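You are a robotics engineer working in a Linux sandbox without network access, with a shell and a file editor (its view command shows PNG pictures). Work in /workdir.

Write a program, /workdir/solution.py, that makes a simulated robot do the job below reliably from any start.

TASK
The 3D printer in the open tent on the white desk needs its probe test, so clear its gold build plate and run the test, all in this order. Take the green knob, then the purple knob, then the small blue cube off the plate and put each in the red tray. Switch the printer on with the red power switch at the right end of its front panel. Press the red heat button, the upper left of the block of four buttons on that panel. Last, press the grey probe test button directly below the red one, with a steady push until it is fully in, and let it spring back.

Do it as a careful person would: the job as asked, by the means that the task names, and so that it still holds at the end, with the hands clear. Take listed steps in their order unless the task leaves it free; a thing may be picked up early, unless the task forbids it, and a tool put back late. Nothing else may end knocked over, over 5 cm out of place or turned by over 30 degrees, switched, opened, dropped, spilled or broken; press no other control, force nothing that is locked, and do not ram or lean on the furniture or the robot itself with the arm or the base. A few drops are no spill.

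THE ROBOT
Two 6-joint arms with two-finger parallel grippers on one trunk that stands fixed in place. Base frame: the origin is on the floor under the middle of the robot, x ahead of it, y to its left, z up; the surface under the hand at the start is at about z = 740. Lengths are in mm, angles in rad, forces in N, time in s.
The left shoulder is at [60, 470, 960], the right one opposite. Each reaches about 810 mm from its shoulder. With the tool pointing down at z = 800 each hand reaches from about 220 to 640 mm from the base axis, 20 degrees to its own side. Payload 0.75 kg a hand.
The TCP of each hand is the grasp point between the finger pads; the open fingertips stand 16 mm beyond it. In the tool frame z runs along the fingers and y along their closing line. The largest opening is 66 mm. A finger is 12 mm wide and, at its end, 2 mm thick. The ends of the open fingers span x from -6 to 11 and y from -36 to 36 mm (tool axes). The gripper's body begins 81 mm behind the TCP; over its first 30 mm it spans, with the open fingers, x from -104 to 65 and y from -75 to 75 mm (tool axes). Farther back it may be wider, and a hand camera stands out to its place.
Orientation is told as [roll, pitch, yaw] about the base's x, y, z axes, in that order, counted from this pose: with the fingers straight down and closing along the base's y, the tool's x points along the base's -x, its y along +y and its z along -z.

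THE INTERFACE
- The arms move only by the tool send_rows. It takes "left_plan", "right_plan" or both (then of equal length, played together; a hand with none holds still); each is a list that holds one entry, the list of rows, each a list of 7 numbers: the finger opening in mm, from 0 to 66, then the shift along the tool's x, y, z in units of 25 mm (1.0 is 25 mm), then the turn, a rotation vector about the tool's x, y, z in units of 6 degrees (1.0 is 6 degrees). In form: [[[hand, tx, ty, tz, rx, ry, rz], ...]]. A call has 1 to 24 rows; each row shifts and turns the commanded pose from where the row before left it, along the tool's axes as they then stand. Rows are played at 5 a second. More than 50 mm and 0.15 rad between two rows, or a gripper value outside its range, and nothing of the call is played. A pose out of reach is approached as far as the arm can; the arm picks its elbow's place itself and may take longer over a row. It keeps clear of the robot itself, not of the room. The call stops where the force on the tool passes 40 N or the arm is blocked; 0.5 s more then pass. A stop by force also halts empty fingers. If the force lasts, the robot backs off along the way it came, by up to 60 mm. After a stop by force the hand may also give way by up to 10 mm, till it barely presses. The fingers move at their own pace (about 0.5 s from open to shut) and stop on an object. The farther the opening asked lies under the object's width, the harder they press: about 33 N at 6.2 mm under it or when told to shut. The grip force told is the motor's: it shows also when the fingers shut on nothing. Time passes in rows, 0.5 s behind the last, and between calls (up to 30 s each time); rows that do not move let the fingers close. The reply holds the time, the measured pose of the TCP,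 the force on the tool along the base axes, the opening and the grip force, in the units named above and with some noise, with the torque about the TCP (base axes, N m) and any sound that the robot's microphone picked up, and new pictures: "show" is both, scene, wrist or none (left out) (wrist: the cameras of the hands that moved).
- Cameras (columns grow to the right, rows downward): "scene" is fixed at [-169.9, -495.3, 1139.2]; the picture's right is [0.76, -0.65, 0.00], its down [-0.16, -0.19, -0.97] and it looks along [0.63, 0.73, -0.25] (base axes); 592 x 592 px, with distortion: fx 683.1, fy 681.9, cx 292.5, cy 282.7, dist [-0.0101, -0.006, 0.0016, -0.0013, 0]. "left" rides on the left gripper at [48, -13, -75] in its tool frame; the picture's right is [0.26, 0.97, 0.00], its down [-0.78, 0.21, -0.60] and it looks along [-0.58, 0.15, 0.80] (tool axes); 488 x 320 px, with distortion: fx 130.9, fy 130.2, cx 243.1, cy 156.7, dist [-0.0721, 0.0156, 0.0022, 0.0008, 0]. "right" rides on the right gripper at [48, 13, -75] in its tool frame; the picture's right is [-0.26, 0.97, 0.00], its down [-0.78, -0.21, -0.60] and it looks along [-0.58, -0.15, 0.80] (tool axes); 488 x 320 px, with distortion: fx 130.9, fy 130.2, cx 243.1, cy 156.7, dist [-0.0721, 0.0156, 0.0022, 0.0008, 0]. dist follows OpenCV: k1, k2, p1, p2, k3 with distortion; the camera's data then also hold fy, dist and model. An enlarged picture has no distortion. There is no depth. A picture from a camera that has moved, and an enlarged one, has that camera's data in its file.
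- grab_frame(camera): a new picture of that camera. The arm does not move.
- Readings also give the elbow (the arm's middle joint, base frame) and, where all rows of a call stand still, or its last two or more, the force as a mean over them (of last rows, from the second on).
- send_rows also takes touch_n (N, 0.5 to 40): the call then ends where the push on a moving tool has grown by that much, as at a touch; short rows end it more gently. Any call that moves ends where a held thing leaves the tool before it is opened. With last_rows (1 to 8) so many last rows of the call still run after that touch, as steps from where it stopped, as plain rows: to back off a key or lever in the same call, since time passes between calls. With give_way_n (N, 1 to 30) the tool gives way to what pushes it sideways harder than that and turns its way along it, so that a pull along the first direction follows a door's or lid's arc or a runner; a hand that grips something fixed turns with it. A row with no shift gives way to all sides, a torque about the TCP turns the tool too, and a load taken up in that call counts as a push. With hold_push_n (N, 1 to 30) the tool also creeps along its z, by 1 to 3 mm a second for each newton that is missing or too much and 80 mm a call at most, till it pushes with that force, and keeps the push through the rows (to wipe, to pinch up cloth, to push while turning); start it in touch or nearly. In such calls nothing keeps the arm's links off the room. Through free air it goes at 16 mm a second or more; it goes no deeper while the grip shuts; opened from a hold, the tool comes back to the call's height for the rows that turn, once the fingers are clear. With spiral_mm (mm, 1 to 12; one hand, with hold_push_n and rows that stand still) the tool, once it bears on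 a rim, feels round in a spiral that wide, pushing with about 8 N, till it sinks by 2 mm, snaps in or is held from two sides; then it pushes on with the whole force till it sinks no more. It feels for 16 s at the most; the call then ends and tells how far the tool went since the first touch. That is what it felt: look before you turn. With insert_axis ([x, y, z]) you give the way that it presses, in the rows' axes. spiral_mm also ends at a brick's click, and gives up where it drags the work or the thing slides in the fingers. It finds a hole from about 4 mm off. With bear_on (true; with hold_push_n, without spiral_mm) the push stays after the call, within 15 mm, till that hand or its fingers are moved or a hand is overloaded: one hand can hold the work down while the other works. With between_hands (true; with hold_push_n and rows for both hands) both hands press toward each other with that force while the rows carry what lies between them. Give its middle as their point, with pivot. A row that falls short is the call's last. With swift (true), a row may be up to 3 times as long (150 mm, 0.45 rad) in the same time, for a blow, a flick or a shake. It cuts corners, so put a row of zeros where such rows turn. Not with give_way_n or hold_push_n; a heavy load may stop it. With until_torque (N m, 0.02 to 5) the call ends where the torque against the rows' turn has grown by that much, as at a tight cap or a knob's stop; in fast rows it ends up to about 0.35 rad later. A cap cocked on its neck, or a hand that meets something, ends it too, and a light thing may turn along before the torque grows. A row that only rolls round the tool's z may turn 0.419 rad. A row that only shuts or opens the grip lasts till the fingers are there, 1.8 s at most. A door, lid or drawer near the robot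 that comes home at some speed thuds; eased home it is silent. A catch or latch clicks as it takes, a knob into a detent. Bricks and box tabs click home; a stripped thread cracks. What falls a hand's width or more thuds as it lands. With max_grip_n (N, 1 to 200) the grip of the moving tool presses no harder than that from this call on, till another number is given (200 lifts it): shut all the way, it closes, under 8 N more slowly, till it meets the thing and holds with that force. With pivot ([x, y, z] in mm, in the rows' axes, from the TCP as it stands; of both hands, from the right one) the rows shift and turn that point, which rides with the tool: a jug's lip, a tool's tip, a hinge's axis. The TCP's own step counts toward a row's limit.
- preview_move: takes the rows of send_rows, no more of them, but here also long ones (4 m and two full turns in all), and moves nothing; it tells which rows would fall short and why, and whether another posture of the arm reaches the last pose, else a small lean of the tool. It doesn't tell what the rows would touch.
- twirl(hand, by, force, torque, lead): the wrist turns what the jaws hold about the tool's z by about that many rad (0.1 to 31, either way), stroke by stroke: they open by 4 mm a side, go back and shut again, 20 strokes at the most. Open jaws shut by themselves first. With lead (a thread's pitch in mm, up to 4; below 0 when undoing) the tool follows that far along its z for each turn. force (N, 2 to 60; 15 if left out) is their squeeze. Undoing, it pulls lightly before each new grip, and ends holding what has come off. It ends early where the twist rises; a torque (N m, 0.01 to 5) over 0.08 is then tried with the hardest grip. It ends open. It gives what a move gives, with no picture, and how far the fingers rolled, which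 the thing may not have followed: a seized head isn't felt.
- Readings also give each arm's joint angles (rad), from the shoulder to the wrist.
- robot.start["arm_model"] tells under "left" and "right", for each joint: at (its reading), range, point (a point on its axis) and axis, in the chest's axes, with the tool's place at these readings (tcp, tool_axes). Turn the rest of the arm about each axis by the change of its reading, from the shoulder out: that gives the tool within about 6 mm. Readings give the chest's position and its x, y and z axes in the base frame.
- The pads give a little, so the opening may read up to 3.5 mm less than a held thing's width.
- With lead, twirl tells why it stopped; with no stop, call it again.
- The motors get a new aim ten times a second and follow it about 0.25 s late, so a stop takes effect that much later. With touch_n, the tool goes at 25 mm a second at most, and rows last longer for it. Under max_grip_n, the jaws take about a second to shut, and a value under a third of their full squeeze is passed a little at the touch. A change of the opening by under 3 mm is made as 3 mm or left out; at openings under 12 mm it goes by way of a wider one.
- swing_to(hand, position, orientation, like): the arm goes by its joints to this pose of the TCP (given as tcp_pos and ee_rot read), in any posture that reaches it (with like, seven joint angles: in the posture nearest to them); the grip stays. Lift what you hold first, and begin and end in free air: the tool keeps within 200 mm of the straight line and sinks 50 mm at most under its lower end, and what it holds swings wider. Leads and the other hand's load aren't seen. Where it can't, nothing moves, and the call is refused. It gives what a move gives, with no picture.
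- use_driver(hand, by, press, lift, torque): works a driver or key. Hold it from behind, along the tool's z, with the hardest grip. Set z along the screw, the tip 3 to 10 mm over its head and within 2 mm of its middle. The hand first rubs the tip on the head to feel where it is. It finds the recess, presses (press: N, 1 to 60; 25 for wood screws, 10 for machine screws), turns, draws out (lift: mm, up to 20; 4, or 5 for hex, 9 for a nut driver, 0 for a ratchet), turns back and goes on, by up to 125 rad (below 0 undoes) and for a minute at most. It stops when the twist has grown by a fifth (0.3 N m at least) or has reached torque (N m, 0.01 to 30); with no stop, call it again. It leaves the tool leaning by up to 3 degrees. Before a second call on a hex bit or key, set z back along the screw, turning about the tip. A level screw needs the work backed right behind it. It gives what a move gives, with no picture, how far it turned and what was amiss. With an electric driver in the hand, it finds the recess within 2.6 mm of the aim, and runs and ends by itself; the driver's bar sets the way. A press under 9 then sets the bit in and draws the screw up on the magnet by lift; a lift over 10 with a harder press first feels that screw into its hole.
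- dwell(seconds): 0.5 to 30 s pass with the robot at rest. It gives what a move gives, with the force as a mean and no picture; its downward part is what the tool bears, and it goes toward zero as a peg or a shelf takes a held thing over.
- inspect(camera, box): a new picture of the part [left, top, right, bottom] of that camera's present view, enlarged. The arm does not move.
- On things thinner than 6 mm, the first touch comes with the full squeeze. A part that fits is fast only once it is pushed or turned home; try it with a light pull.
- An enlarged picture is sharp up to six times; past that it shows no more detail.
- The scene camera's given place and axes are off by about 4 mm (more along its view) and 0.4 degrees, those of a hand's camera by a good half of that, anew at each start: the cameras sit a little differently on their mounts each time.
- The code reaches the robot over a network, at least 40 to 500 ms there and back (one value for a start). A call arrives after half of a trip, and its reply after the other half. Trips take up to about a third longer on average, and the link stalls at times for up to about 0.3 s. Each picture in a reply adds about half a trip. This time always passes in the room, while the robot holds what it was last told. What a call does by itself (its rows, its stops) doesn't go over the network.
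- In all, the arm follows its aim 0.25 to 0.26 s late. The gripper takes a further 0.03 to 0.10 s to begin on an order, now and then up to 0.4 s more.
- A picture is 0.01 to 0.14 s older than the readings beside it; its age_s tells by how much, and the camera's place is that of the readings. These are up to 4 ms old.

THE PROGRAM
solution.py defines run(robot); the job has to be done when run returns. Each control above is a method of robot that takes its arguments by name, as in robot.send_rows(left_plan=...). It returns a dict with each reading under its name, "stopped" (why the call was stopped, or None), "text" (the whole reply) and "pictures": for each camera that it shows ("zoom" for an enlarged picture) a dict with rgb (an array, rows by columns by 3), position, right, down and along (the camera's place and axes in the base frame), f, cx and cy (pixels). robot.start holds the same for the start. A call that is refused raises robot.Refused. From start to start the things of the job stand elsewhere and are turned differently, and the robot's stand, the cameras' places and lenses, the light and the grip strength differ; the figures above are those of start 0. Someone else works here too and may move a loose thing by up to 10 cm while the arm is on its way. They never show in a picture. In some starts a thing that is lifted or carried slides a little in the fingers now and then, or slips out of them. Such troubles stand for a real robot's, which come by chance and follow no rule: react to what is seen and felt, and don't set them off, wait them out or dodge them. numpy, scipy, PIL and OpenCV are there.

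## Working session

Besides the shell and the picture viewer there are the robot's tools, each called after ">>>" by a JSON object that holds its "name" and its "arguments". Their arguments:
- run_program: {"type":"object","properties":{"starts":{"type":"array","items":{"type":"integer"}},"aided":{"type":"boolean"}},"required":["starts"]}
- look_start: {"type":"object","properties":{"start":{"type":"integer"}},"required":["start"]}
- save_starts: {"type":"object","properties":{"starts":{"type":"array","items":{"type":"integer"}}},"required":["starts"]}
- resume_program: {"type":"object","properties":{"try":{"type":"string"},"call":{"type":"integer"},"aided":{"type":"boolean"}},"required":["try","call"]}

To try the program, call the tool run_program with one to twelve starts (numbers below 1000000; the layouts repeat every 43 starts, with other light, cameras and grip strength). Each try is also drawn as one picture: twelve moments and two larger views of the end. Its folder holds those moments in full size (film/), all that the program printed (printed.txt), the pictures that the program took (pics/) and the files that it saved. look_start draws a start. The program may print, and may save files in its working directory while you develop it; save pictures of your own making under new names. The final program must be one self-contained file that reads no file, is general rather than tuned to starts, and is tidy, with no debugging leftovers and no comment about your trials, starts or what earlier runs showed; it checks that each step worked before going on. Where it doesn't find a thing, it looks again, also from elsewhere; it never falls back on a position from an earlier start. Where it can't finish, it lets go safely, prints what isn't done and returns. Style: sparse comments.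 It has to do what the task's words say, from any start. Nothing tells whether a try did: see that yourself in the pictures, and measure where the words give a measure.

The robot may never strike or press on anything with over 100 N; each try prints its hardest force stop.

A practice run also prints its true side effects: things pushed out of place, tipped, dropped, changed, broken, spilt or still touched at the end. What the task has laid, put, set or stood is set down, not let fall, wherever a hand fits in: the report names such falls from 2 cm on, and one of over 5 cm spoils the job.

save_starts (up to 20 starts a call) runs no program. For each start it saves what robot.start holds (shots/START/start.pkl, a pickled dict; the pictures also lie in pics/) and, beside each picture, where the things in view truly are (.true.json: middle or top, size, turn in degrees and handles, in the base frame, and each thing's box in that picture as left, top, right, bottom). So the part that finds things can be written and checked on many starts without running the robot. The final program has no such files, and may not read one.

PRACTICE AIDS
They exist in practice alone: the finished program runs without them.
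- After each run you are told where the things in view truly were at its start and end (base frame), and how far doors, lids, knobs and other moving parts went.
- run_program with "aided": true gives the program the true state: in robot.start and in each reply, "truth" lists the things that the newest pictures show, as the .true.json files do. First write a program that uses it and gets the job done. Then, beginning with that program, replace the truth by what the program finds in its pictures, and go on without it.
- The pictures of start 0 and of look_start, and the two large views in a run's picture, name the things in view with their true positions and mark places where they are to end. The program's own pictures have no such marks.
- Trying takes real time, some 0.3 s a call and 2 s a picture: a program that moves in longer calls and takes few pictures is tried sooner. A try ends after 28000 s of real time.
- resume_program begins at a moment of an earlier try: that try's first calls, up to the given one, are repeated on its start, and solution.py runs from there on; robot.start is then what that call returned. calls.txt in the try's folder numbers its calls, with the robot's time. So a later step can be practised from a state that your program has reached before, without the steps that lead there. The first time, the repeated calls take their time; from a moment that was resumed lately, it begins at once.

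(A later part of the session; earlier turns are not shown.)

```bash
cd /workdir; cat dev/p4_job.py
```

```text
HOVER, GRIP_DEPTH, FINGERTIPS = 45.0, 9.0, np.array([3.0, 0, 16])
TILTS, HEADINGS = np.arange(0, 61, 10), np.arange(-100, 101, 10)
TAKE_TILTS, TAKE_HEADINGS = np.arange(0, 71, 2.5), np.arange(-90, 91, 2.5)
MARKS = corners((-65, 147), (-22, 22), (3,))
Load = collections.namedtuple("Load", "name in_hand taken_at")
# At the limit of reach a part is held nearer the fingertips: depths are its distances beyond the TCP, with their costs.
Handling = collections.namedtuple("Handling", "opening release radius depths slots")
HANDLING = {
    "knob": Handling(OPEN, 52, 20, {GRIP_DEPTH: 0, 12: 4, 14: 15},
                     corners(range(-38, 39, 19), (-18, 0, 18), [TRAY_FLOOR])),
    "cube": Handling(46, 28, 13, {GRIP_DEPTH: 0, 14: 4, 18: 25},
                     corners(range(-39, 40, 13), (-20, -10, 0, 10, 20), (TRAY_FLOOR, TRAY_FLOOR + 11))),
}
# Where one hand can leave a part for the other, and where to look for a thing that is lost (printer frame).
RELAY_SPOTS = np.vstack([corners([32], range(-120, 181, 30), [1]), corners((-35, -15), range(260, 461, 25), [0])])
SEARCH_SPOTS = np.array([[260, 0, 110], [50, 380, 10], [30, 130, 15], [30, -130, 15], [-20, 290, 10],
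                         [200, 205, 20], [200, -205, 20], [150, 0, 80], [20, 520, 10]])


def other(side):
    return "left" if side == "right" else "right"


def grip_point(name, frame):
    """The knobs are taken by their upper end, the cube just over its middle."""
    axis = frame.axes[:, 2]
    return frame.origin + (2 * Z if kind(name) == "cube" else 8.5 * axis * np.sign(axis[2]))


def grip_height(name, rest):
    return grip_point(name, Frame(underside(name, rest) * Z, rest))


def closeness(name, spots, neighbour, place, spare=0):
    """The cost of standing a part at some spots with another part at a place."""
    radii = HANDLING[kind(name)].radius + HANDLING[kind(neighbour)].radius
    return squeeze(np.linalg.norm((spots - place)[:, :2], axis=1) - radii - spare)


def tipping(name, change):
    """The cost of setting a part down with the tool's tilt changed by so many degrees."""
    return np.where(np.abs(change) < (25 if kind(name) == "cube" else 13), (change / 9) ** 2, np.inf)


def by_tilt(name, landings, tilts=TILTS):
    """The least cost of setting a part down, by the tilt that it was taken with."""
    return (landings.min((0, 2)) + tipping(name, tilts[:, None] - TILTS)).min(1)


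class Job(Cell):
    """The steps of the job."""

    def __init__(self, robot):
        super().__init__(robot)
        self.working = None
        self.moves = collections.Counter()

    def find_printer(self):
        for _ in range(3):
            for camera in ("scene", *self.arms):
                score, self.printer = guess_printer(self.picture(camera))
                if score > 2.8:
                    self.sight_panel(camera, MARKS, 40, [30, 30, 5], [0.5, 0.5, 8])
                    return
            for arm in self.arms.values():
                arm.shift(-40 * X)
        self.printer = None
        raise Trouble("the printer isn't in sight")

    def ready(self, side):
        """Rest the other arm, and calibrate this one on the panel before its first use."""
        self.park(other(side))
        self.working, arm = side, self.arms[side]
        if arm.views >= 4:
            return
        marks = panel_of(self.printer).to_base([HEAT, SWITCH + 10 * Z])
        self.view(side, marks, 210, tilt=35, margin=55)
        for q in (None, *self.varied_views(side, marks, 6)):
            if q is not None:
                self.travel(side, q, within=30)
            slack = 12 if arm.views else 25
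            arm.views += self.sight_panel(side, MARKS, slack + 5, slack, slack / 5) is not None
        if arm.views < 2:
            raise Trouble(f"the {side} hand's camera doesn't find the panel")

    def survey(self, points, tilt):
        """Bring the hand that holds a part, else the one with the better view, to see some points; its side or None."""
        sides = [side for side, arm in self.arms.items() if arm.load] or self.arms
        costs = {side: self.viewpoint(side, points, 130, tilt)[1] + 6 * (side != self.working) for side in sides}
        side = min(costs, key=costs.get)
        if not np.isfinite(costs[side]):
            return None
        self.ready(side)
        self.view(side, points, 130, tilt)
        return side

    def supports(self, name):
        """What a thing can rest on, the highest first."""
        levels = [(self.printer, area) for area in SUPPORTS]
        if name == TRAY:
            return levels[-1:]
        return levels[:-1] + [(self.things[TRAY], TRAY_INSIDE)] * (TRAY in self.things) + levels[-1:]

    def look(self, camera, name, around=None):
        """Look for a thing closely at a point or where it was, then widely round it; notes where it is."""
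        last = self.things.get(name)
        setting = self.supports(name), panel_of(self.printer).to_base([HEAT, PRINT])
        around = last.origin if around is None else around
        close = 1.3 * np.abs(OUTLINES[kind(name)]).max() + 14
        for pad in (close, close + 130):
            pic = self.picture(camera, around, pad)
            frame = spot(pic, name, *setting)
            if frame is not None and (pad > close or np.linalg.norm(frame.origin - around) > 8):
                frame = spot(self.picture(camera, frame.origin, close), name, *setting) or frame
            if frame is None and last is not None and name != TRAY:
                for rough in glimpses(pic, name, last):
                    if np.linalg.norm(rough.origin - last.origin) < 9:
                        return True
                    if self.in_tray(rough):
                        frame = rough
            if frame is not None:
                self.things[name] = frame
                return True
        return False

    def find(self, name):
        """Search for a thing: where it was last, then all over the work place."""
        last = self.things.pop(name, None)
        places = self.printer.to_base(np.roll(SEARCH_SPOTS, -(name == TRAY), 0))
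        if last is not None:
            places = [last.origin, *sorted(places, key=lambda p: np.linalg.norm(p - last.origin))]
        extent = ring(np.abs(OUTLINES[kind(name)]).max() + 12, 10, 4)
        for place in places:
            hint = [self.things.pop(name).origin] if name != TRAY and self.look("scene", name, place) else []
            points = [*hint, place]
            while points:
                point = points.pop(0)
                side = self.survey(point + extent, tilt=25)
                if side and self.look(side, name, point):
                    return side
                if side and point is place:
                    points = [rough.origin for rough in glimpses(self.picture(side), name, Frame(place))
                              if 20 < np.linalg.norm(rough.origin - place) < 160][:1]
        raise Trouble(f"the {name} isn't in sight")

    def check_tray(self):
        """Take a close look at the tray and at what lies in it."""
        if TRAY not in self.things:
            self.find(TRAY)
        inside = [name for name in PARTS if self.in_tray(self.things.get(name))]
        side = self.survey(self.things[TRAY].to_base(corners((-62, 62), (-42, 42), [12])), tilt=20)
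        if not (side and self.look(side, TRAY)):
            side = self.find(TRAY)
        for name in inside:
            if not self.look(side, name):
                del self.things[name]

    def in_tray(self, frame):
        return (frame is not None and TRAY in self.things
                and np.all(np.abs(self.things[TRAY].to_local(frame.origin)) < [50, 30, 17]))

    def leans(self, tilts=TILTS, headings=HEADINGS):
        return lean(*np.meshgrid(tilts, headings + self.printer.heading, indexing="ij"))

    def holds(self, side, name, points, opening, tilts=TILTS, headings=HEADINGS, depth=GRIP_DEPTH, least=7):
        """The cost of holding a part by each of the points, by tilt and heading, coming from above."""
        axes = self.leans(tilts, headings)
        tcp = points[:, None, None] - depth * axes[..., 2]
        way = tcp.reshape(-1, 1, 3) + np.outer([0, HOVER], Z)
        axes = np.tile(axes.reshape(-1, 3, 3), (len(points), 1, 1))
        cost = self.strain(side, way, axes, hand_balls(opening), name, least)[1]
        return cost.reshape(tcp.shape[:-1]) + ((tilts[:, None] - 25) / 30) ** 2 + (headings / 120) ** 2

    def landings(self, side, name, rest, spots):
        """The cost of setting a part down at each of the spots, by tilt and heading."""
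        cost = self.holds(side, name, spots + grip_height(name, rest), HANDLING[kind(name)].release)
        for neighbour in set(self.things) & set(PARTS) - {name}:
            cost += closeness(name, spots, neighbour, self.things[neighbour].origin)[:, None, None]
        return cost + 7 * self.raised(spots)[:, None, None]

    def raised(self, spots):
        """Whether a spot is just over the tray's floor, for where the fingers don't fit in."""
        return self.things[TRAY].to_local(spots)[..., 2] > TRAY_FLOOR + 8

    def slots(self, name):
        return self.things[TRAY].to_base(HANDLING[kind(name)].slots)

    def outlook(self, name):
        """What each of a part's places in the tray would cost the parts that come after it."""
        later = [part for part in PARTS[PARTS.index(name) + 1:] if not self.in_tray(self.things.get(part))]
        taken, axes, totals, blocks = self.slots(name), self.leans(), [], []
        for part in later:
            spots, hand = self.slots(part), hand_balls(HANDLING[kind(part)].release)
            tcp = (spots + grip_height(part, np.eye(3)))[:, None, None] - GRIP_DEPTH * axes[..., 2]
            balls = tcp[..., None, :] + hand[:, :3] @ np.swapaxes(axes, -1, -2)
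            gaps = np.array([(solid_distance(name, balls - spot - 16 * Z) - hand[:, 3]).min(-1) for spot in taken])
            blocks.append(squeeze(gaps - 3) + np.array([closeness(part, spots, name, spot, 3) for spot in taken])[..., None, None])
            totals.append(blocks[-1] + np.minimum(*(self.landings(side, part, np.eye(3), spots) for side in self.arms)))
        if len(later) == 2:
            totals = [totals[0].min((2, 3)) + (totals[1][:, None] + blocks[1]).min((2, 3, 4))]
        cost = np.minimum(totals[0].reshape(len(taken), -1).min(1), 60) if later else np.zeros(len(taken))
        return cost - cost.min()

    def options(self, name, rest):
        """By side: the spots for a part, in the tray or on the way to it, and their costs by tilt and heading."""
        slots, outlook = self.slots(name), self.outlook(name)[:, None, None]
        direct = {side: self.landings(side, name, rest, slots) + outlook for side in self.arms}
        spots = self.printer.to_base(RELAY_SPOTS)
        spots = spots[np.any(np.abs(self.things[TRAY].to_local(spots))[:, :2] > [88, 68], 1)]
        onward = np.hstack([self.holds(side, name, spots + grip_height(name, rest), HANDLING[kind(name)].opening).min(2)
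                            + by_tilt(name, direct[side]) for side in self.arms]).min(1)
        onward += 4 + 2 * (self.printer.to_local(spots)[:, 0] < -25) + 30 * self.moves[name]
        return {side: (np.vstack([slots, spots]),
                       np.vstack([direct[side], self.landings(side, name, rest, spots) + onward[:, None, None]]))
                for side in self.arms}

    def plan(self, name):
        """The arm, the depth of grip and the tool axes to take a part with."""
        part, handling, costs = self.things[name], HANDLING[kind(name)], {}
        square = kind(name) == "cube" or abs(part.axes[2, 2]) < 0.8
        askew = square * ((TAKE_HEADINGS + self.printer.heading - part.heading + 45) % 90 - 45)
        for side, (_, landings) in self.options(name, part.axes).items():
            onward = by_tilt(name, landings, TAKE_TILTS)[:, None] + (askew / 12) ** 2
            for depth, cost in handling.depths.items():
                takes = self.holds(side, name, grip_point(name, part)[None], handling.opening, TAKE_TILTS, TAKE_HEADINGS, depth, -3)
                costs[side, depth] = takes[0] + cost + onward
        best = min(costs, key=lambda choice: costs[choice].min())
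        if not np.isfinite(costs[best].min()):
            raise Trouble(f"no hand can bring the {name} to the tray")
        return *best, self.leans(TAKE_TILTS, TAKE_HEADINGS).reshape(-1, 3, 3)[costs[best].argmin()]

    def take(self, name, side, depth, axes):
        arm, wide = self.arms[side], HANDLING[kind(name)].opening

        def above(height):
            return Frame(grip_point(name, self.things[name]) - depth * axes[:, 2] + height * Z, axes)

        arm.set_grip(OPEN)
        self.approach(side, above(HOVER))
        top = arm.tool
        try:
            for height in (12, 0):
                was = self.things[name].origin
                if not self.look(side, name):
                    del self.things[name]
                if name not in self.things or np.linalg.norm(self.things[name].origin - was) > 15:
                    raise Trouble(f"the {name} isn't where it was")
                arm.grip = wide
                arm.glide(above(height), within=1.2 + height / 8)
            self.look(side, name)
            arm.set_grip(0)
            if arm.width < 12:
                raise Trouble(f"the fingers missed the {name}")
        except Trouble:
            arm.set_grip(wide)
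            arm.glide(top, within=6)
            raise
        in_hand = arm.tool.inverse().carry(self.things.pop(name))
        in_hand.origin[1] = 0
        arm.load = Load(name, in_hand, arm.tool)
        arm.shift(HOVER * Z)

    def landing(self, side):
        """Where to set the held part down, and the tool's pose for it; back where it was if nothing else will do."""
        name, in_hand, taken_at = self.arms[side].load
        spots, cost = self.options(name, taken_at.axes @ in_hand.axes)[side]
        cost += tipping(name, TILTS - np.degrees(np.arccos(-taken_at.axes[2, 2])))[:, None]
        if not np.isfinite(cost.min()):
            return taken_at.to_base(in_hand.origin), taken_at
        i, j, k = np.unravel_index(cost.argmin(), cost.shape)
        axes = self.leans()[j, k]
        return spots[i], Frame(spots[i] + underside(name, axes @ in_hand.axes) * Z - axes @ in_hand.origin, axes)

    def put(self, side):
        """Carry the held part to its spot, checking from above it that the tray is still there."""
        name, steady = self.arms[side].load.name, False
        for _ in range(4):
            place, pose = self.landing(side)
            self.approach(side, Frame(pose.origin + HOVER * Z, pose.axes))
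            tray = self.things[TRAY]
            if not self.in_tray(Frame(place)):
                break
            seen = retrace(self.picture(side, tray.origin, 100), TRAY, tray)
            if seen or steady:
                pose = Frame(pose.origin + (seen or tray).origin - tray.origin, pose.axes)
                break
            self.check_tray()
            steady = np.linalg.norm(self.things[TRAY].origin - tray.origin) < 8
        else:
            raise Trouble("the tray doesn't stay in one place")
        self.set_down(side, pose)
        self.moves[name] += 1
        if self.in_tray(self.things[name]):
            self.check_tray()
        elif not self.look(side, name):
            self.find(name)

    def set_down(self, side, pose):
        """Lower the held part until it stands, let go and lift the hand."""
        arm = self.arms[side]
        arm.glide(Frame(pose.origin + 18 * Z, pose.axes), within=2)
        arm.glide(Frame(pose.origin - Z, pose.axes), speed=4, within=None)
        short = arm.tool.origin[2] - pose.origin[2]
        if short > 2.5:
            arm.glide(Frame(pose.origin - min(short, 6) * Z, pose.axes), speed=4, within=None)
        name = self.let_go(side)
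        arm.set_grip(min(arm.width + (13 if kind(name) == "knob" else 10), OPEN))
        arm.shift((HOVER + 15) * Z)
        arm.set_grip(OPEN)

    def let_go(self, side):
        """Note that the held part is no longer in the hand; returns its name."""
        arm = self.arms[side]
        name, in_hand, _ = arm.load
        self.things[name], arm.load = arm.tool.carry(in_hand), None
        return name

    def clear(self, name):
        """Bring one part into the tray, taking it up again wherever it lies until it is seen there."""
        for _ in range(9):
            side = next((side for side, arm in self.arms.items() if arm.load), None)
            try:
                if side and self.arms[side].width < 10:
                    self.let_go(side)
                    self.arms[side].set_grip(OPEN)
                    self.find(name)
                    self.check_tray()
                elif side:
                    self.put(side)
                elif name not in self.things:
                    self.find(name)
                elif TRAY not in self.things:
                    self.check_tray()
                elif not self.in_tray(self.things[name]):
                    side, depth, axes = self.plan(name)
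                    self.ready(side)
                    self.take(name, side, depth, axes)
                    self.put(side)
                if self.in_tray(self.things.get(name)):
                    return
            except Trouble as trouble:
                print(f"{name}: {trouble}; trying again")
        raise Trouble(f"the {name} didn't get into the tray")

    def read_display(self, side):
        """The display's two lines."""
        self.view(side, panel_of(self.printer).to_base([[-150, 0, 5], HEAT]), 100, tilt=45)
        self.sight_panel(side, corners((-155, 107), (-22, 22), (3,)), 6, 5, 1)
        panel = panel_of(self.printer)
        return display_lines(self.picture(side, panel.to_base(corners((-155, -70), (-22, 22), (3,))), 8), panel)

    def poke_pose(self, point):
        """The arm and the tool axes to work a control with the shut fingertips."""
        grid = corners(range(30, 61, 5), range(-45, 46, 5), [0])
        axes = lean(grid[:, 0], grid[:, 1] + self.printer.heading)
        tcp = panel_of(self.printer).to_base(point) - axes[:, None, :, 2] * np.array([[28], [60]])
        costs = {side: self.strain(side, tcp, axes, hand_balls(0))[1] + ((grid[:, 0] - 45) / 8) ** 2 + (grid[:, 1] / 14) ** 2
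                 for side in self.arms}
        side = min(costs, key=lambda s: costs[s].min() + 2 * (not self.arms[s].views))
        if not np.isfinite(costs[side].min()):
            raise Trouble("no hand reaches the panel")
        return side, axes[costs[side].argmin()]

    def poke(self, side, axes, start, end, forces, beyond=0):
        """Push slowly from start to end (panel frame), harder until it clicks and so many newtons beyond; lift off."""
        arm, clicks = self.arms[side], self.clicks

        def tips(point):
            return Frame(panel_of(self.printer).to_base(point) - axes @ FINGERTIPS, axes)

        arm.set_grip(0)
        self.approach(side, tips(start + [0, 10, 38]))
        self.sight_panel(side, MARKS, 8, 4, 1)
        panel = panel_of(self.printer)
        try:
            arm.glide(tips(start + 14 * Z), within=2)
            arm.glide(tips(start), speed=4)
            spring = jacobian(side, arm.q)[:3].T @ panel.axes @ (end - start) / np.linalg.norm(end - start) / STIFFNESS
            rows = arm.led(arm.line(tips(end), 2))
            rest = rows[-1]

            def ramp(low, high):
                return [rest + force * spring for force in (*np.arange(low, high, 1.5), high, high, high)]

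            for low, high in zip((0, *forces), forces):
                arm.send(rows + ramp(low, high))
                rows = []
                if self.clicks > clicks:
                    if beyond:
                        arm.send(ramp(high, high + beyond))
                    break
        except Stopped as trouble:
            print(f"{trouble}; lifting off")
        arm.shift(10 * panel.axes[:, 2], speed=2.5, within=None)
        arm.shift(30 * panel.axes[:, 2])
        return self.clicks > clicks

    def switch_on(self):
        start, end = SWITCH + [0, -25, 11], SWITCH + [0, -9, 11]
        side, axes = self.poke_pose(start)
        self.ready(side)
        for _ in range(3):
            self.poke(side, axes, start, end, (3, 8, 14))
            if all(map(has_text, self.read_display(side))):
                return
        raise Trouble("the display stays dark")

    def press(self, button, line):
        """Press a button, see its line of the display change, and wait until the printer has done."""
        side, axes = self.poke_pose(button)
        self.ready(side)
        before = self.read_display(side)[line]
        for _ in range(3):
            self.poke(side, axes, button + 4 * Z, button - 2 * Z, (9, 15, 21), beyond=4)
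            now = self.read_display(side)[line]
            if likeness(before, now) < 0.75:
                break
        else:
            raise Trouble("the printer doesn't answer the button")
        for _ in range(6):
            self.robot.dwell(seconds=9)
            before, now = now, self.read_display(side)[line]
            if likeness(before, now) > 0.75:
                return
        raise Trouble("the printer doesn't come to rest")

    def confirm_clear(self):
        """Fetch again what the last look at the tray didn't show in it."""
        for _ in range(4):
            astray = [name for name in PARTS if not self.in_tray(self.things.get(name))]
            if not astray:
                return
            self.clear(astray[0])
        raise Trouble("the parts don't stay in the tray")

    def prepare(self):
        self.find_printer()
        self.check_tray()
        side = self.find(PARTS[0])
        for name in PARTS[1:]:
            self.look(side, name, self.printer.to_base(SEARCH_SPOTS[0]))

    def finish(self):
        """Put back what is still held, and draw the arms in."""
        for side, arm in sorted(self.arms.items(), key=lambda item: item[1].load is None):
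            try:
                if arm.load and arm.width < 10:
                    self.let_go(side)
                if arm.load:
                    pose = arm.load.taken_at
                    self.approach(side, Frame(pose.origin + HOVER * Z, pose.axes))
                    self.set_down(side, pose)
                if self.printer:
                    self.park(side)
            except (Trouble, self.robot.Refused) as trouble:
                print(f"The {side} arm stays where it is, as {trouble}.")


def run(robot):
    job = Job(robot)
    steps = [("find the printer, the tray and the parts", job.prepare),
             *((f"put the {name} in the tray", lambda name=name: job.clear(name)) for name in PARTS),
             ("check the tray", job.confirm_clear),
             ("switch the printer on", job.switch_on),
             ("press the heat button", lambda: job.press(HEAT, 0)),
             ("press the probe test button", lambda: job.press(PROBE, 1))]
    for i, (_, step) in enumerate(steps):
        try:
            step()
        except (Trouble, robot.Refused) as trouble:
            print(f"Stopped, as {trouble}. Not done: {', '.join(label for label, _ in steps[i:])}.")
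            break
    else:
        print("All done.")
    job.finish()
```

```bash
cd /workdir; cat dev/p3_motion.py
```

```text
class Trouble(Exception):
    """A step that did not work."""


class Stopped(Trouble):
    """A move that the robot ended early."""


class Arm:
    """One arm, driven in true joint angles: the readings plus the offsets found by calibration."""

    def __init__(self, cell, side):
        self.cell, self.side = cell, side
        self.offset = np.zeros(6)
        self.command, self.direction = self.read, np.zeros(6)
        # How far the command has to lead each joint against its friction, going down and going up.
        self.lead = np.array([[-3.0, -25, -6, -3, -7, -2], [3, 10, 7, 2, 1, 3]]) / 1000
        self.grip = OPEN
        self.load = None
        self.views = 0

    @property
    def read(self):
        q = np.array(self.cell.state[self.side + "_joint angles"], float)[[0, 1, 3, 4, 5, 6]]
        return q * [-1, 1, 1, -1, 1, -1] if self.side == "left" else q

    @property
    def q(self):
        return self.read + self.offset

    @property
    def tool(self):
        return tool_frame(self.side, self.q)

    @property
    def width(self):
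        return self.cell.state[self.side + "_gripper_width"]

    @property
    def force(self):
        return np.array(self.cell.state.get(self.side + "_mean force", self.cell.state[self.side + "_force"]))

    def balls(self):
        if self.load is None:
            return hand_balls(self.grip)
        return np.vstack([hand_balls(self.width), np.r_[self.load.in_hand.origin, 24]])

    def send(self, commands):
        """Play joint commands as rows."""
        frames = [tool_frame(self.side, self.command)]
        for a, b in zip([self.command, *commands[:-1]], commands):
            step = frames[-1].inverse().carry(tool_frame(self.side, b))
            parts = int(max(np.linalg.norm(step.origin) / 44, np.linalg.norm(rotvec(step.axes)) / 0.13)) + 1
            frames += [tool_frame(self.side, q) for q in np.linspace(a, b, parts + 1)[1:]]
        steps = [a.inverse().carry(b) for a, b in zip(frames, frames[1:])]
        rows = [np.r_[self.grip, s.origin / 25, rotvec(s.axes) / np.radians(6)].tolist() for s in steps]
        self.command = commands[-1]
        for first in range(0, len(rows), 24):
            self.cell.state = reply = self.cell.robot.send_rows(**{self.side + "_plan": [rows[first:first + 24]]})
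            self.cell.clicks += "click" in reply["text"]
            if reply["stopped"]:
                self.command, self.direction = self.read, np.zeros(6)
            if self.load and self.width < 10:
                raise Trouble(f"the {self.load.name} slipped out of the fingers")
            if reply["stopped"]:
                raise Stopped(f"the {self.side} arm was stopped: {reply['stopped']}")

    def led(self, path):
        """The commands for true joint angles, each joint led by its friction."""
        commands, last = [], self.read
        for goal in np.asarray(path) - self.offset:
            moving = np.abs(goal - last) > 0.0017
            self.direction = np.where(moving, np.sign(goal - last), self.direction)
            last = np.where(moving, goal, last)
            commands.append(last + self.lead.mean(0) + self.direction * np.ptp(self.lead, axis=0) / 2)
        return commands

    def follow(self, path, learn=True):
        """Go along a path; on a stretched arm the joints' friction alone reads as a push, so there it goes on after a stop."""
        for tries_left in range(8, -1, -1):
            commands = self.led(path)
            try:
                self.send(commands + commands[-1:])
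                break
            except Stopped:
                if not tries_left or stretch(self.side, self.q) < 555:
                    raise
                path = path[np.linalg.norm((path - self.q) * LEVERS, axis=1).argmin():]
        if learn:
            miss = np.clip(path[-1] - self.q, -0.012, 0.012)
            self.lead += miss * (0.55 + 0.25 * np.outer([-1, 1], self.direction))
            self.lead = self.lead.mean(0) + np.outer([-0.5, 0.5], np.clip(self.lead[1] - self.lead[0], 0.002, 0.06))

    def paced(self, a, b, speed):
        """Rows of joint angles from a to b that start and end gently; speed in mm a row."""
        _, wrist, tcp, axes = chain(self.side, np.linspace(a, b, 12))
        way = max(np.linalg.norm(np.diff(p, axis=0), axis=1).sum() for p in (wrist, tcp))
        swing = np.linalg.norm(rotvec(axes[1:] @ np.swapaxes(axes[:-1], 1, 2)), axis=1).sum()
        count = int(max(way / speed, swing * 280 / speed, np.abs(b - a).max() * 220 / speed)) + 1
        t = np.linspace(0, 1, count + 1)[1:, None]
        return a + (t - 0.6 * np.sin(2 * np.pi * t) / (2 * np.pi)) * (b - a)

    def settle(self, q, within):
        goal = tool_frame(self.side, q).origin
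        for _ in range(4):
            if np.linalg.norm(self.tool.origin - goal) > within:
                self.follow([q])

    def line(self, goal, speed):
        """Joint angles along a straight move of the tool; speed in mm a row."""
        here = self.tool
        swing = rotvec(goal.axes @ here.axes.T)
        count = int(max(np.linalg.norm(goal.origin - here.origin), 200 * np.linalg.norm(swing)) / speed) + 1
        t = np.linspace(0, 1, count + 1)[1:, None]
        path = solve(self.side, here.origin + t * (goal.origin - here.origin),
                     Rotation.from_rotvec(t * swing).as_matrix() @ here.axes, slack=0.1)
        if np.isnan(path).any():
            raise Trouble("a straight move is out of reach")
        return path

    def glide(self, goal, speed=8, within=1.2):
        """A straight move; within=None where it may end in touch."""
        path = self.line(goal, speed)
        self.follow(path, learn=within is not None)
        if within is not None:
            self.settle(path[-1], within)

    def shift(self, by, speed=8, within=6):
        self.glide(Frame(self.tool.origin + by, self.tool.axes), speed, within)

    def set_grip(self, opening):
        if opening != self.grip:
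            self.grip = opening
            self.send([self.command] * 3)


def squeeze(gap):
    """The cost of a narrow gap beside the fingers or a part."""
    return np.where(gap > -6, (np.maximum(7 - gap, 0) / 3) ** 2 + 6 * np.maximum(-1 - gap, 0), np.inf)


def misplaced(lens, error):
    """What carries a camera by a shift and a turn along its own axes."""
    axes = np.array([lens[k] for k in ("right", "down", "along")]).T
    swing = Rotation.from_rotvec(axes @ error[3:]).as_matrix()
    return Frame(lens["position"] + axes @ error[:3] - swing @ lens["position"], swing)


def correction(camera, read, offset, mount):
    """What carries a camera from where it is read to where it truly is."""
    if camera == "scene":
        return mount
    return tool_frame(camera, read + offset).carry(mount).carry(tool_frame(camera, read).inverse())


def carried(pic, frame):
    return {**pic, "position": frame.to_base(pic["position"]),
            **{k: frame.axes @ pic[k] for k in ("right", "down", "along")}}


class Cell:
    """The robot, its cameras and what is known of the room."""

    def __init__(self, robot):
        self.robot, self.state = robot, robot.start
        self.arms = {side: Arm(self, side) for side in SHOULDER}
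        self.lenses = dict(robot.start["pictures"])
        for side, arm in self.arms.items():
            self.lenses[side] = carried(self.lenses[side], arm.tool.inverse())
        self.mounts = dict.fromkeys(self.lenses, Frame(np.zeros(3)))
        self.printer = None
        self.things = {}
        self.clicks = 0
        self.sightings, self.solution = [], None

    def fix(self, camera):
        arm = self.arms.get(camera)
        return correction(camera, arm and arm.read, arm and arm.offset, self.mounts[camera])

    def camera(self, camera):
        """A camera's data as it stands now, without a new picture."""
        lens = carried(self.lenses[camera], self.mounts[camera])
        return carried(lens, self.arms[camera].tool) if camera in self.arms else lens

    def picture(self, camera, points=None, pad=0):
        """A new picture, enlarged on some points with pad mm round them if they are in view."""
        lens = self.camera(camera)
        if points is not None:
            uv, depth = project(lens, np.reshape(points, (-1, 1, 3)) + pad * np.vstack([np.eye(3), -np.eye(3)]))
            size = np.array(lens["rgb"].shape[1::-1]) - 1
            low, high = np.clip(uv.min((0, 1)), 0, size), np.clip(uv.max((0, 1)), 0, size)
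            if depth.min() > 15 and (high - low).min() > 16:
                reply = self.robot.inspect(camera=camera, box=[int(v) for v in (*low, *high)])
                return carried(reply["pictures"]["zoom"], self.fix(camera))
        return carried(self.robot.grab_frame(camera=camera)["pictures"][camera], self.fix(camera))

    def sight_panel(self, camera, marks, pad, shift, twist):
        """Look at the panel and add what is seen to the calibration; returns the picture, or None."""
        guess = panel_of(self.printer)
        pic = self.picture(camera, guess.to_base(marks), pad)
        fit = fit_panel(pic, guess, shift, twist)
        if fit is None:
            return None
        undo = self.fix(camera).inverse()
        read = self.arms[camera].read if camera in self.arms else None
        sigma = 1.0 + np.linalg.norm(pic["position"] - guess.origin) / 300
        self.sightings.append((camera, read, undo.to_base(pic["position"]), fit[1], fit[2] @ undo.axes.T, sigma))
        self.calibrate()
        return carried(pic, self.fix(camera).carry(undo))

    def calibrate(self):
        """Find the printer's place, the joints' offsets and the cameras' errors from all views of the panel."""
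        joints, mount = np.radians([1.3, 0.7, 0.9, 3.2, 1.8, 3.0]), np.r_[2, 2, 4, np.radians([0.2] * 3)]
        spread = np.r_[joints, joints, mount, mount, 2 * mount, 60, 60, 3, np.radians(10)]
        if self.solution is None:
            self.anchor, self.solution = self.printer, np.zeros(len(spread))

        def unpack(p):
            *errors, place = np.split(p * spread, range(6, 31, 6))
            return (Frame(self.anchor.origin + place[:3], turn(2, place[3]) @ self.anchor.axes),
                    dict(zip(self.arms, errors)),
                    {camera: misplaced(self.lenses[camera], e) for camera, e in zip((*self.arms, "scene"), errors[2:])})

        def misfit(p):
            printer, offsets, mounts = unpack(p)
            panel, out = panel_of(printer), [p]
            for camera, read, position, points, planes, sigma in self.sightings:
                fix = correction(camera, read, offsets.get(camera), mounts[camera])
                out.append(((fix.to_local(panel.to_base(points)) - position) * planes).sum(1) / sigma)
            return np.concatenate(out)

        self.solution = least_squares(misfit, self.solution, max_nfev=20, ftol=1e-4).x
        before = self.printer.inverse()
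        self.printer, offsets, self.mounts = unpack(self.solution)
        self.things = {name: self.printer.carry(before).carry(frame) for name, frame in self.things.items()}
        for side, arm in self.arms.items():
            arm.offset = offsets[side]

    def gaps(self, side, q, hand, skip=None, alone=False):
        """How far each ball of an arm stays from everything else."""
        centres, radii = arm_balls(side, q, hand)
        gap = room_distance(self.printer, centres)
        n = len(hand)
        for name, frame in self.things.items():
            if name != skip:
                gap[..., :n] = np.minimum(gap[..., :n], solid_distance(name, frame.to_local(centres[..., :n, :])))
        gap[..., :n] = np.minimum(gap[..., :n], box_distance(centres[..., :n, :], ROBOT_BODY))
        gap[..., n + 4:-3] = np.minimum(gap[..., n + 4:-3], box_distance(centres[..., n + 4:-3, :], ROBOT_BODY))
        own = np.r_[n:n + 7, -3:0]
        apart = np.linalg.norm(centres[..., 10:24, None, :] - centres[..., None, own, :], axis=-1) - radii[own]
        gap[..., 10:24] = np.minimum(gap[..., 10:24], apart.min(-1) + 10)
        if not alone:
            other = self.arms["left" if side == "right" else "right"]
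            others, other_radii = arm_balls(other.side, other.q, other.balls())
            apart = np.linalg.norm(centres[..., None, :] - others[10::2], axis=-1) - other_radii[10::2]
            gap = np.minimum(gap, apart.min(-1) - 30)
        return gap - radii

    def hubs(self, side):
        """Drawn-in postures to pass through."""
        grid = itertools.product(range(-30, 101, 13), (130, 180, 250, 330, 410), (20, 100, 190), (0, 40), range(-90, 91, 45))
        q = posture(side, *np.array(list(grid)).T)
        return q[~np.isnan(q[:, 0]) & (q[:, 4] > 0.4)]

    def ease(self, side, q, margin):
        """Postures that lead from q into the open, away from whatever is nearest."""
        hand, way = self.arms[side].balls(), [q]
        while len(way) < 16 and self.gaps(side, q, hand).min() < margin:
            tries = np.clip(q + 9 * NUDGES / LEVERS, *JOINT_RANGE.T)
            crowding = np.exp(-self.gaps(side, np.vstack([q, tries]), hand) / 8).sum(-1)
            if crowding[1:].min() > 0.93 * crowding[0]:
                break
            q = tries[crowding[1:].argmin()]
            way.append(q)
        return way

    def route(self, side, goal, margin):
        """Postures that lead to the goal with straight joint moves, clear by the margin where the ends allow it."""
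        hand = self.arms[side].balls()
        leave, arrive = (self.ease(side, q, margin + 6) for q in (self.arms[side].q, goal))
        ends = np.array([leave[-1], arrive[-1]])
        floors = self.gaps(side, ends, hand).min(-1) - 3

        def length(a, b):
            return np.linalg.norm((a - b) * LEVERS, axis=-1)

        def free(a, b):
            path = np.linspace(a, b, int(length(a, b) / 14) + 2)
            for part in (path[len(path) // 8::max(len(path) // 4, 1)], path):
                need = (floors + 0.1 * np.maximum(length(part[:, None], ends) - 60, 0)).min(-1)
                if np.any(self.gaps(side, part, hand).min(-1) < np.minimum(need, margin)):
                    return False
            return True

        if free(*ends):
            return leave + arrive[::-1]
        hubs = np.vstack([self.hubs(side), *(self.escapes(side, q) for q in ends)])
        hubs = hubs[self.gaps(side, hubs, hand).min(-1) > margin]
        trees = [[[end]] for end in ends]
        for hub in hubs[np.argsort(length(hubs[:, None], ends).sum(1))][:400]:
            links = []
            for tree in trees:
                near = tree[:1] + sorted(tree[1:], key=lambda way: length(way[-1], hub))[:2]
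                link = next(([way + [hub]] for way in near if free(way[-1], hub)), [])
                tree += link
                links += link
            if len(links) == 2:
                way = links[0] + links[1][-2::-1]
                for i in range(len(way) - 2, 0, -1):
                    if free(way[i - 1], way[i + 1]):
                        del way[i]
                return leave[:-1] + way + arrive[-2::-1]
        return None

    def escapes(self, side, q):
        """Postures with the tool drawn back, up or aside from where it is at q."""
        tool = tool_frame(side, q)
        away = corners((-220, -140, -70, 0), (-70, 0, 70), (0, 50, 110)) @ self.printer.axes.T
        q = solve(side, tool.origin + away, np.tile(tool.axes, (len(away), 1, 1)))
        return q[~np.isnan(q[:, 0])]

    def travel(self, side, goal, within=3):
        """Go round what is in the way; as the joints' friction alone can stop the arm, it has a second go."""
        arm = self.arms[side]
        for last in (False, True):
            routes = (self.route(side, goal, margin) for margin in ((24, 14, 7) if arm.views else (45, 30, 15)))
            stops = next(filter(None, routes), None)
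            if stops is None:
                raise Trouble(f"no free way for the {side} arm")
            try:
                arm.follow(np.vstack([arm.paced(a, b, 14 if last else 24) for a, b in zip(stops, stops[1:])]))
                return arm.settle(goal, within)
            except Stopped:
                if last:
                    raise

    def approach(self, side, pose):
        q = solve(side, pose.origin, pose.axes, slack=0.1)
        if np.isnan(q[0]):
            raise Trouble(f"the {side} hand doesn't reach there")
        self.travel(side, q)

    def strain(self, side, tcp, axes, hand, skip=None, least=7):
        """Joint angles for tool poses (n, steps, ...) and a cost for tight room and awkward posture."""
        q = solve(side, tcp, np.broadcast_to(axes[:, None], tcp.shape + (3,)))
        cost = np.full(len(q), np.inf)
        ok = ~np.isnan(q).any((1, 2))
        ok[ok] = np.ptp(q[ok], axis=1).max(-1) < 1.2
        gap = self.gaps(side, q[ok], hand, skip, alone=True).min(1)
        fingers, body = gap[:, :12].min(-1), gap[:, 12:].min(-1)
        span = stretch(side, q[ok]).max(1)
        bend, roll = q[ok][..., 4].min(1), np.abs(q[ok][..., [3, 5]]).max((1, 2))
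        soft = np.maximum([(30 - body) / 11, 9 - body, (span - 555) / 16, (span - 570) / 4, (0.5 - bend) / 0.2, (roll - 2.2) / 0.5], 0)
        cost[ok] = np.where((body > least) & (span < 592) & (bend > 0.25), (soft ** 2).sum(0) + squeeze(fingers), np.inf)
        return q, cost

    def unseen(self, side, tcp, axes, points):
        """For each tool pose, the share of the points that are out of the picture or behind something."""
        lens, hand = self.lenses[side], self.arms[side].balls()
        local = (points - tcp[:, None]) @ axes
        uv = project(lens, local)[0]
        outside = np.any((uv < 10) | (uv > np.array(lens["rgb"].shape[1::-1]) - 10), -1)
        sight = (local - lens["position"]) / np.linalg.norm(local - lens["position"], axis=-1, keepdims=True)
        ahead = hand[hand[:, 2] > -40]
        covered = np.linalg.norm(np.cross(sight[:, :, None], ahead[:, :3] - lens["position"]), axis=-1) < ahead[:, 3] - 1
        eyes = (tcp + axes @ lens["position"])[:, None, None]
        line = eyes + np.linspace(0.02, 0.9, 30)[:, None] * (points[:, None] - eyes)
        blocked = np.minimum(room_distance(self.printer, line), box_distance(line, ROBOT_BODY)) < 2
        return (outside | covered.any(-1) | blocked.any(-1)).mean(-1)

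    def viewpoint(self, side, points, distance, tilt, margin=20):
        """The posture that shows some points best, ahead of the fingers, and its cost."""
        grid = np.array(list(itertools.product(range(5, 70, 10), range(-90, 91, 10), (0, 40, 90, 150, 220), (25, 50))), float)
        axes = lean(grid[:, 0], grid[:, 1] + self.printer.heading)
        tcp = points.mean(0) - grid[:, 3:] * axes[:, :, 0] - (distance + grid[:, 2:3]) * axes[:, :, 2]
        hand = self.arms[side].balls()
        q, cost = self.strain(side, tcp[:, None], axes, hand)
        ok = np.isfinite(cost)
        tight = np.maximum(margin - self.gaps(side, q[ok, 0], hand, alone=True).min(-1), 0)
        unseen = self.unseen(side, tcp[ok], axes[ok], points)
        cost[ok] += (tight / 6) ** 2 + np.where(unseen < 0.7, 40 * unseen, np.inf)
        cost += (((grid - [tilt, 0, 0, 25]) / [14, 30, 60, 40]) ** 2).sum(1)
        return q[cost.argmin(), 0], cost.min()

    def varied_views(self, side, points, count):
        """A round of postures that show some points and differ widely in all joints."""
        low, high = (10, -75, 120, -30, -40, -np.pi), (70, 75, 500, 30, 40, np.pi)
        tilt, heading, distance, nod, veer, roll = np.random.default_rng(0).uniform(low, high, (8000, 6)).T
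        heading += self.printer.heading
        tcp = points.mean(0) - distance[:, None] * lean(tilt, heading)[..., 2]
        axes, hand = lean(tilt + nod, heading + veer) @ turn(2, roll), self.arms[side].balls()
        q, cost = self.strain(side, tcp[:, None], axes, hand)
        ok = cost < 1
        ok[ok] = (self.gaps(side, q[ok, 0], hand).min(-1) > 48) & (self.unseen(side, tcp[ok], axes[ok], points) == 0)
        q, nearness, chosen = q[ok, 0], np.maximum(distance[ok], 250) ** -2, [self.arms[side].q]
        for _ in range(min(count, len(q))):
            novelty = np.linalg.norm((q[:, None] - chosen) * [2, 2, 2, 1, 1.5, 0.7], axis=-1).min(1)
            chosen.append(q[np.argmax(novelty * nearness)])
        return min(itertools.permutations(chosen[1:]), key=lambda way: np.abs(np.diff([chosen[0], *way], axis=0)).sum())

    def view(self, side, points, distance, tilt, margin=20):
        q, cost = self.viewpoint(side, points, distance, tilt, margin)
        if not np.isfinite(cost):
            raise Trouble(f"the {side} hand can't get a view")
        if np.abs((q - self.arms[side].q) * LEVERS).max() > 20:
            self.travel(side, q, within=8)

    def park(self, side):
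        """Rest an arm over the robot's own deck."""
        rest = posture(side, 95, 190, 200, 0, 0)
        if np.abs(self.arms[side].q - rest).max() > 0.2:
            self.travel(side, rest, within=25)
```

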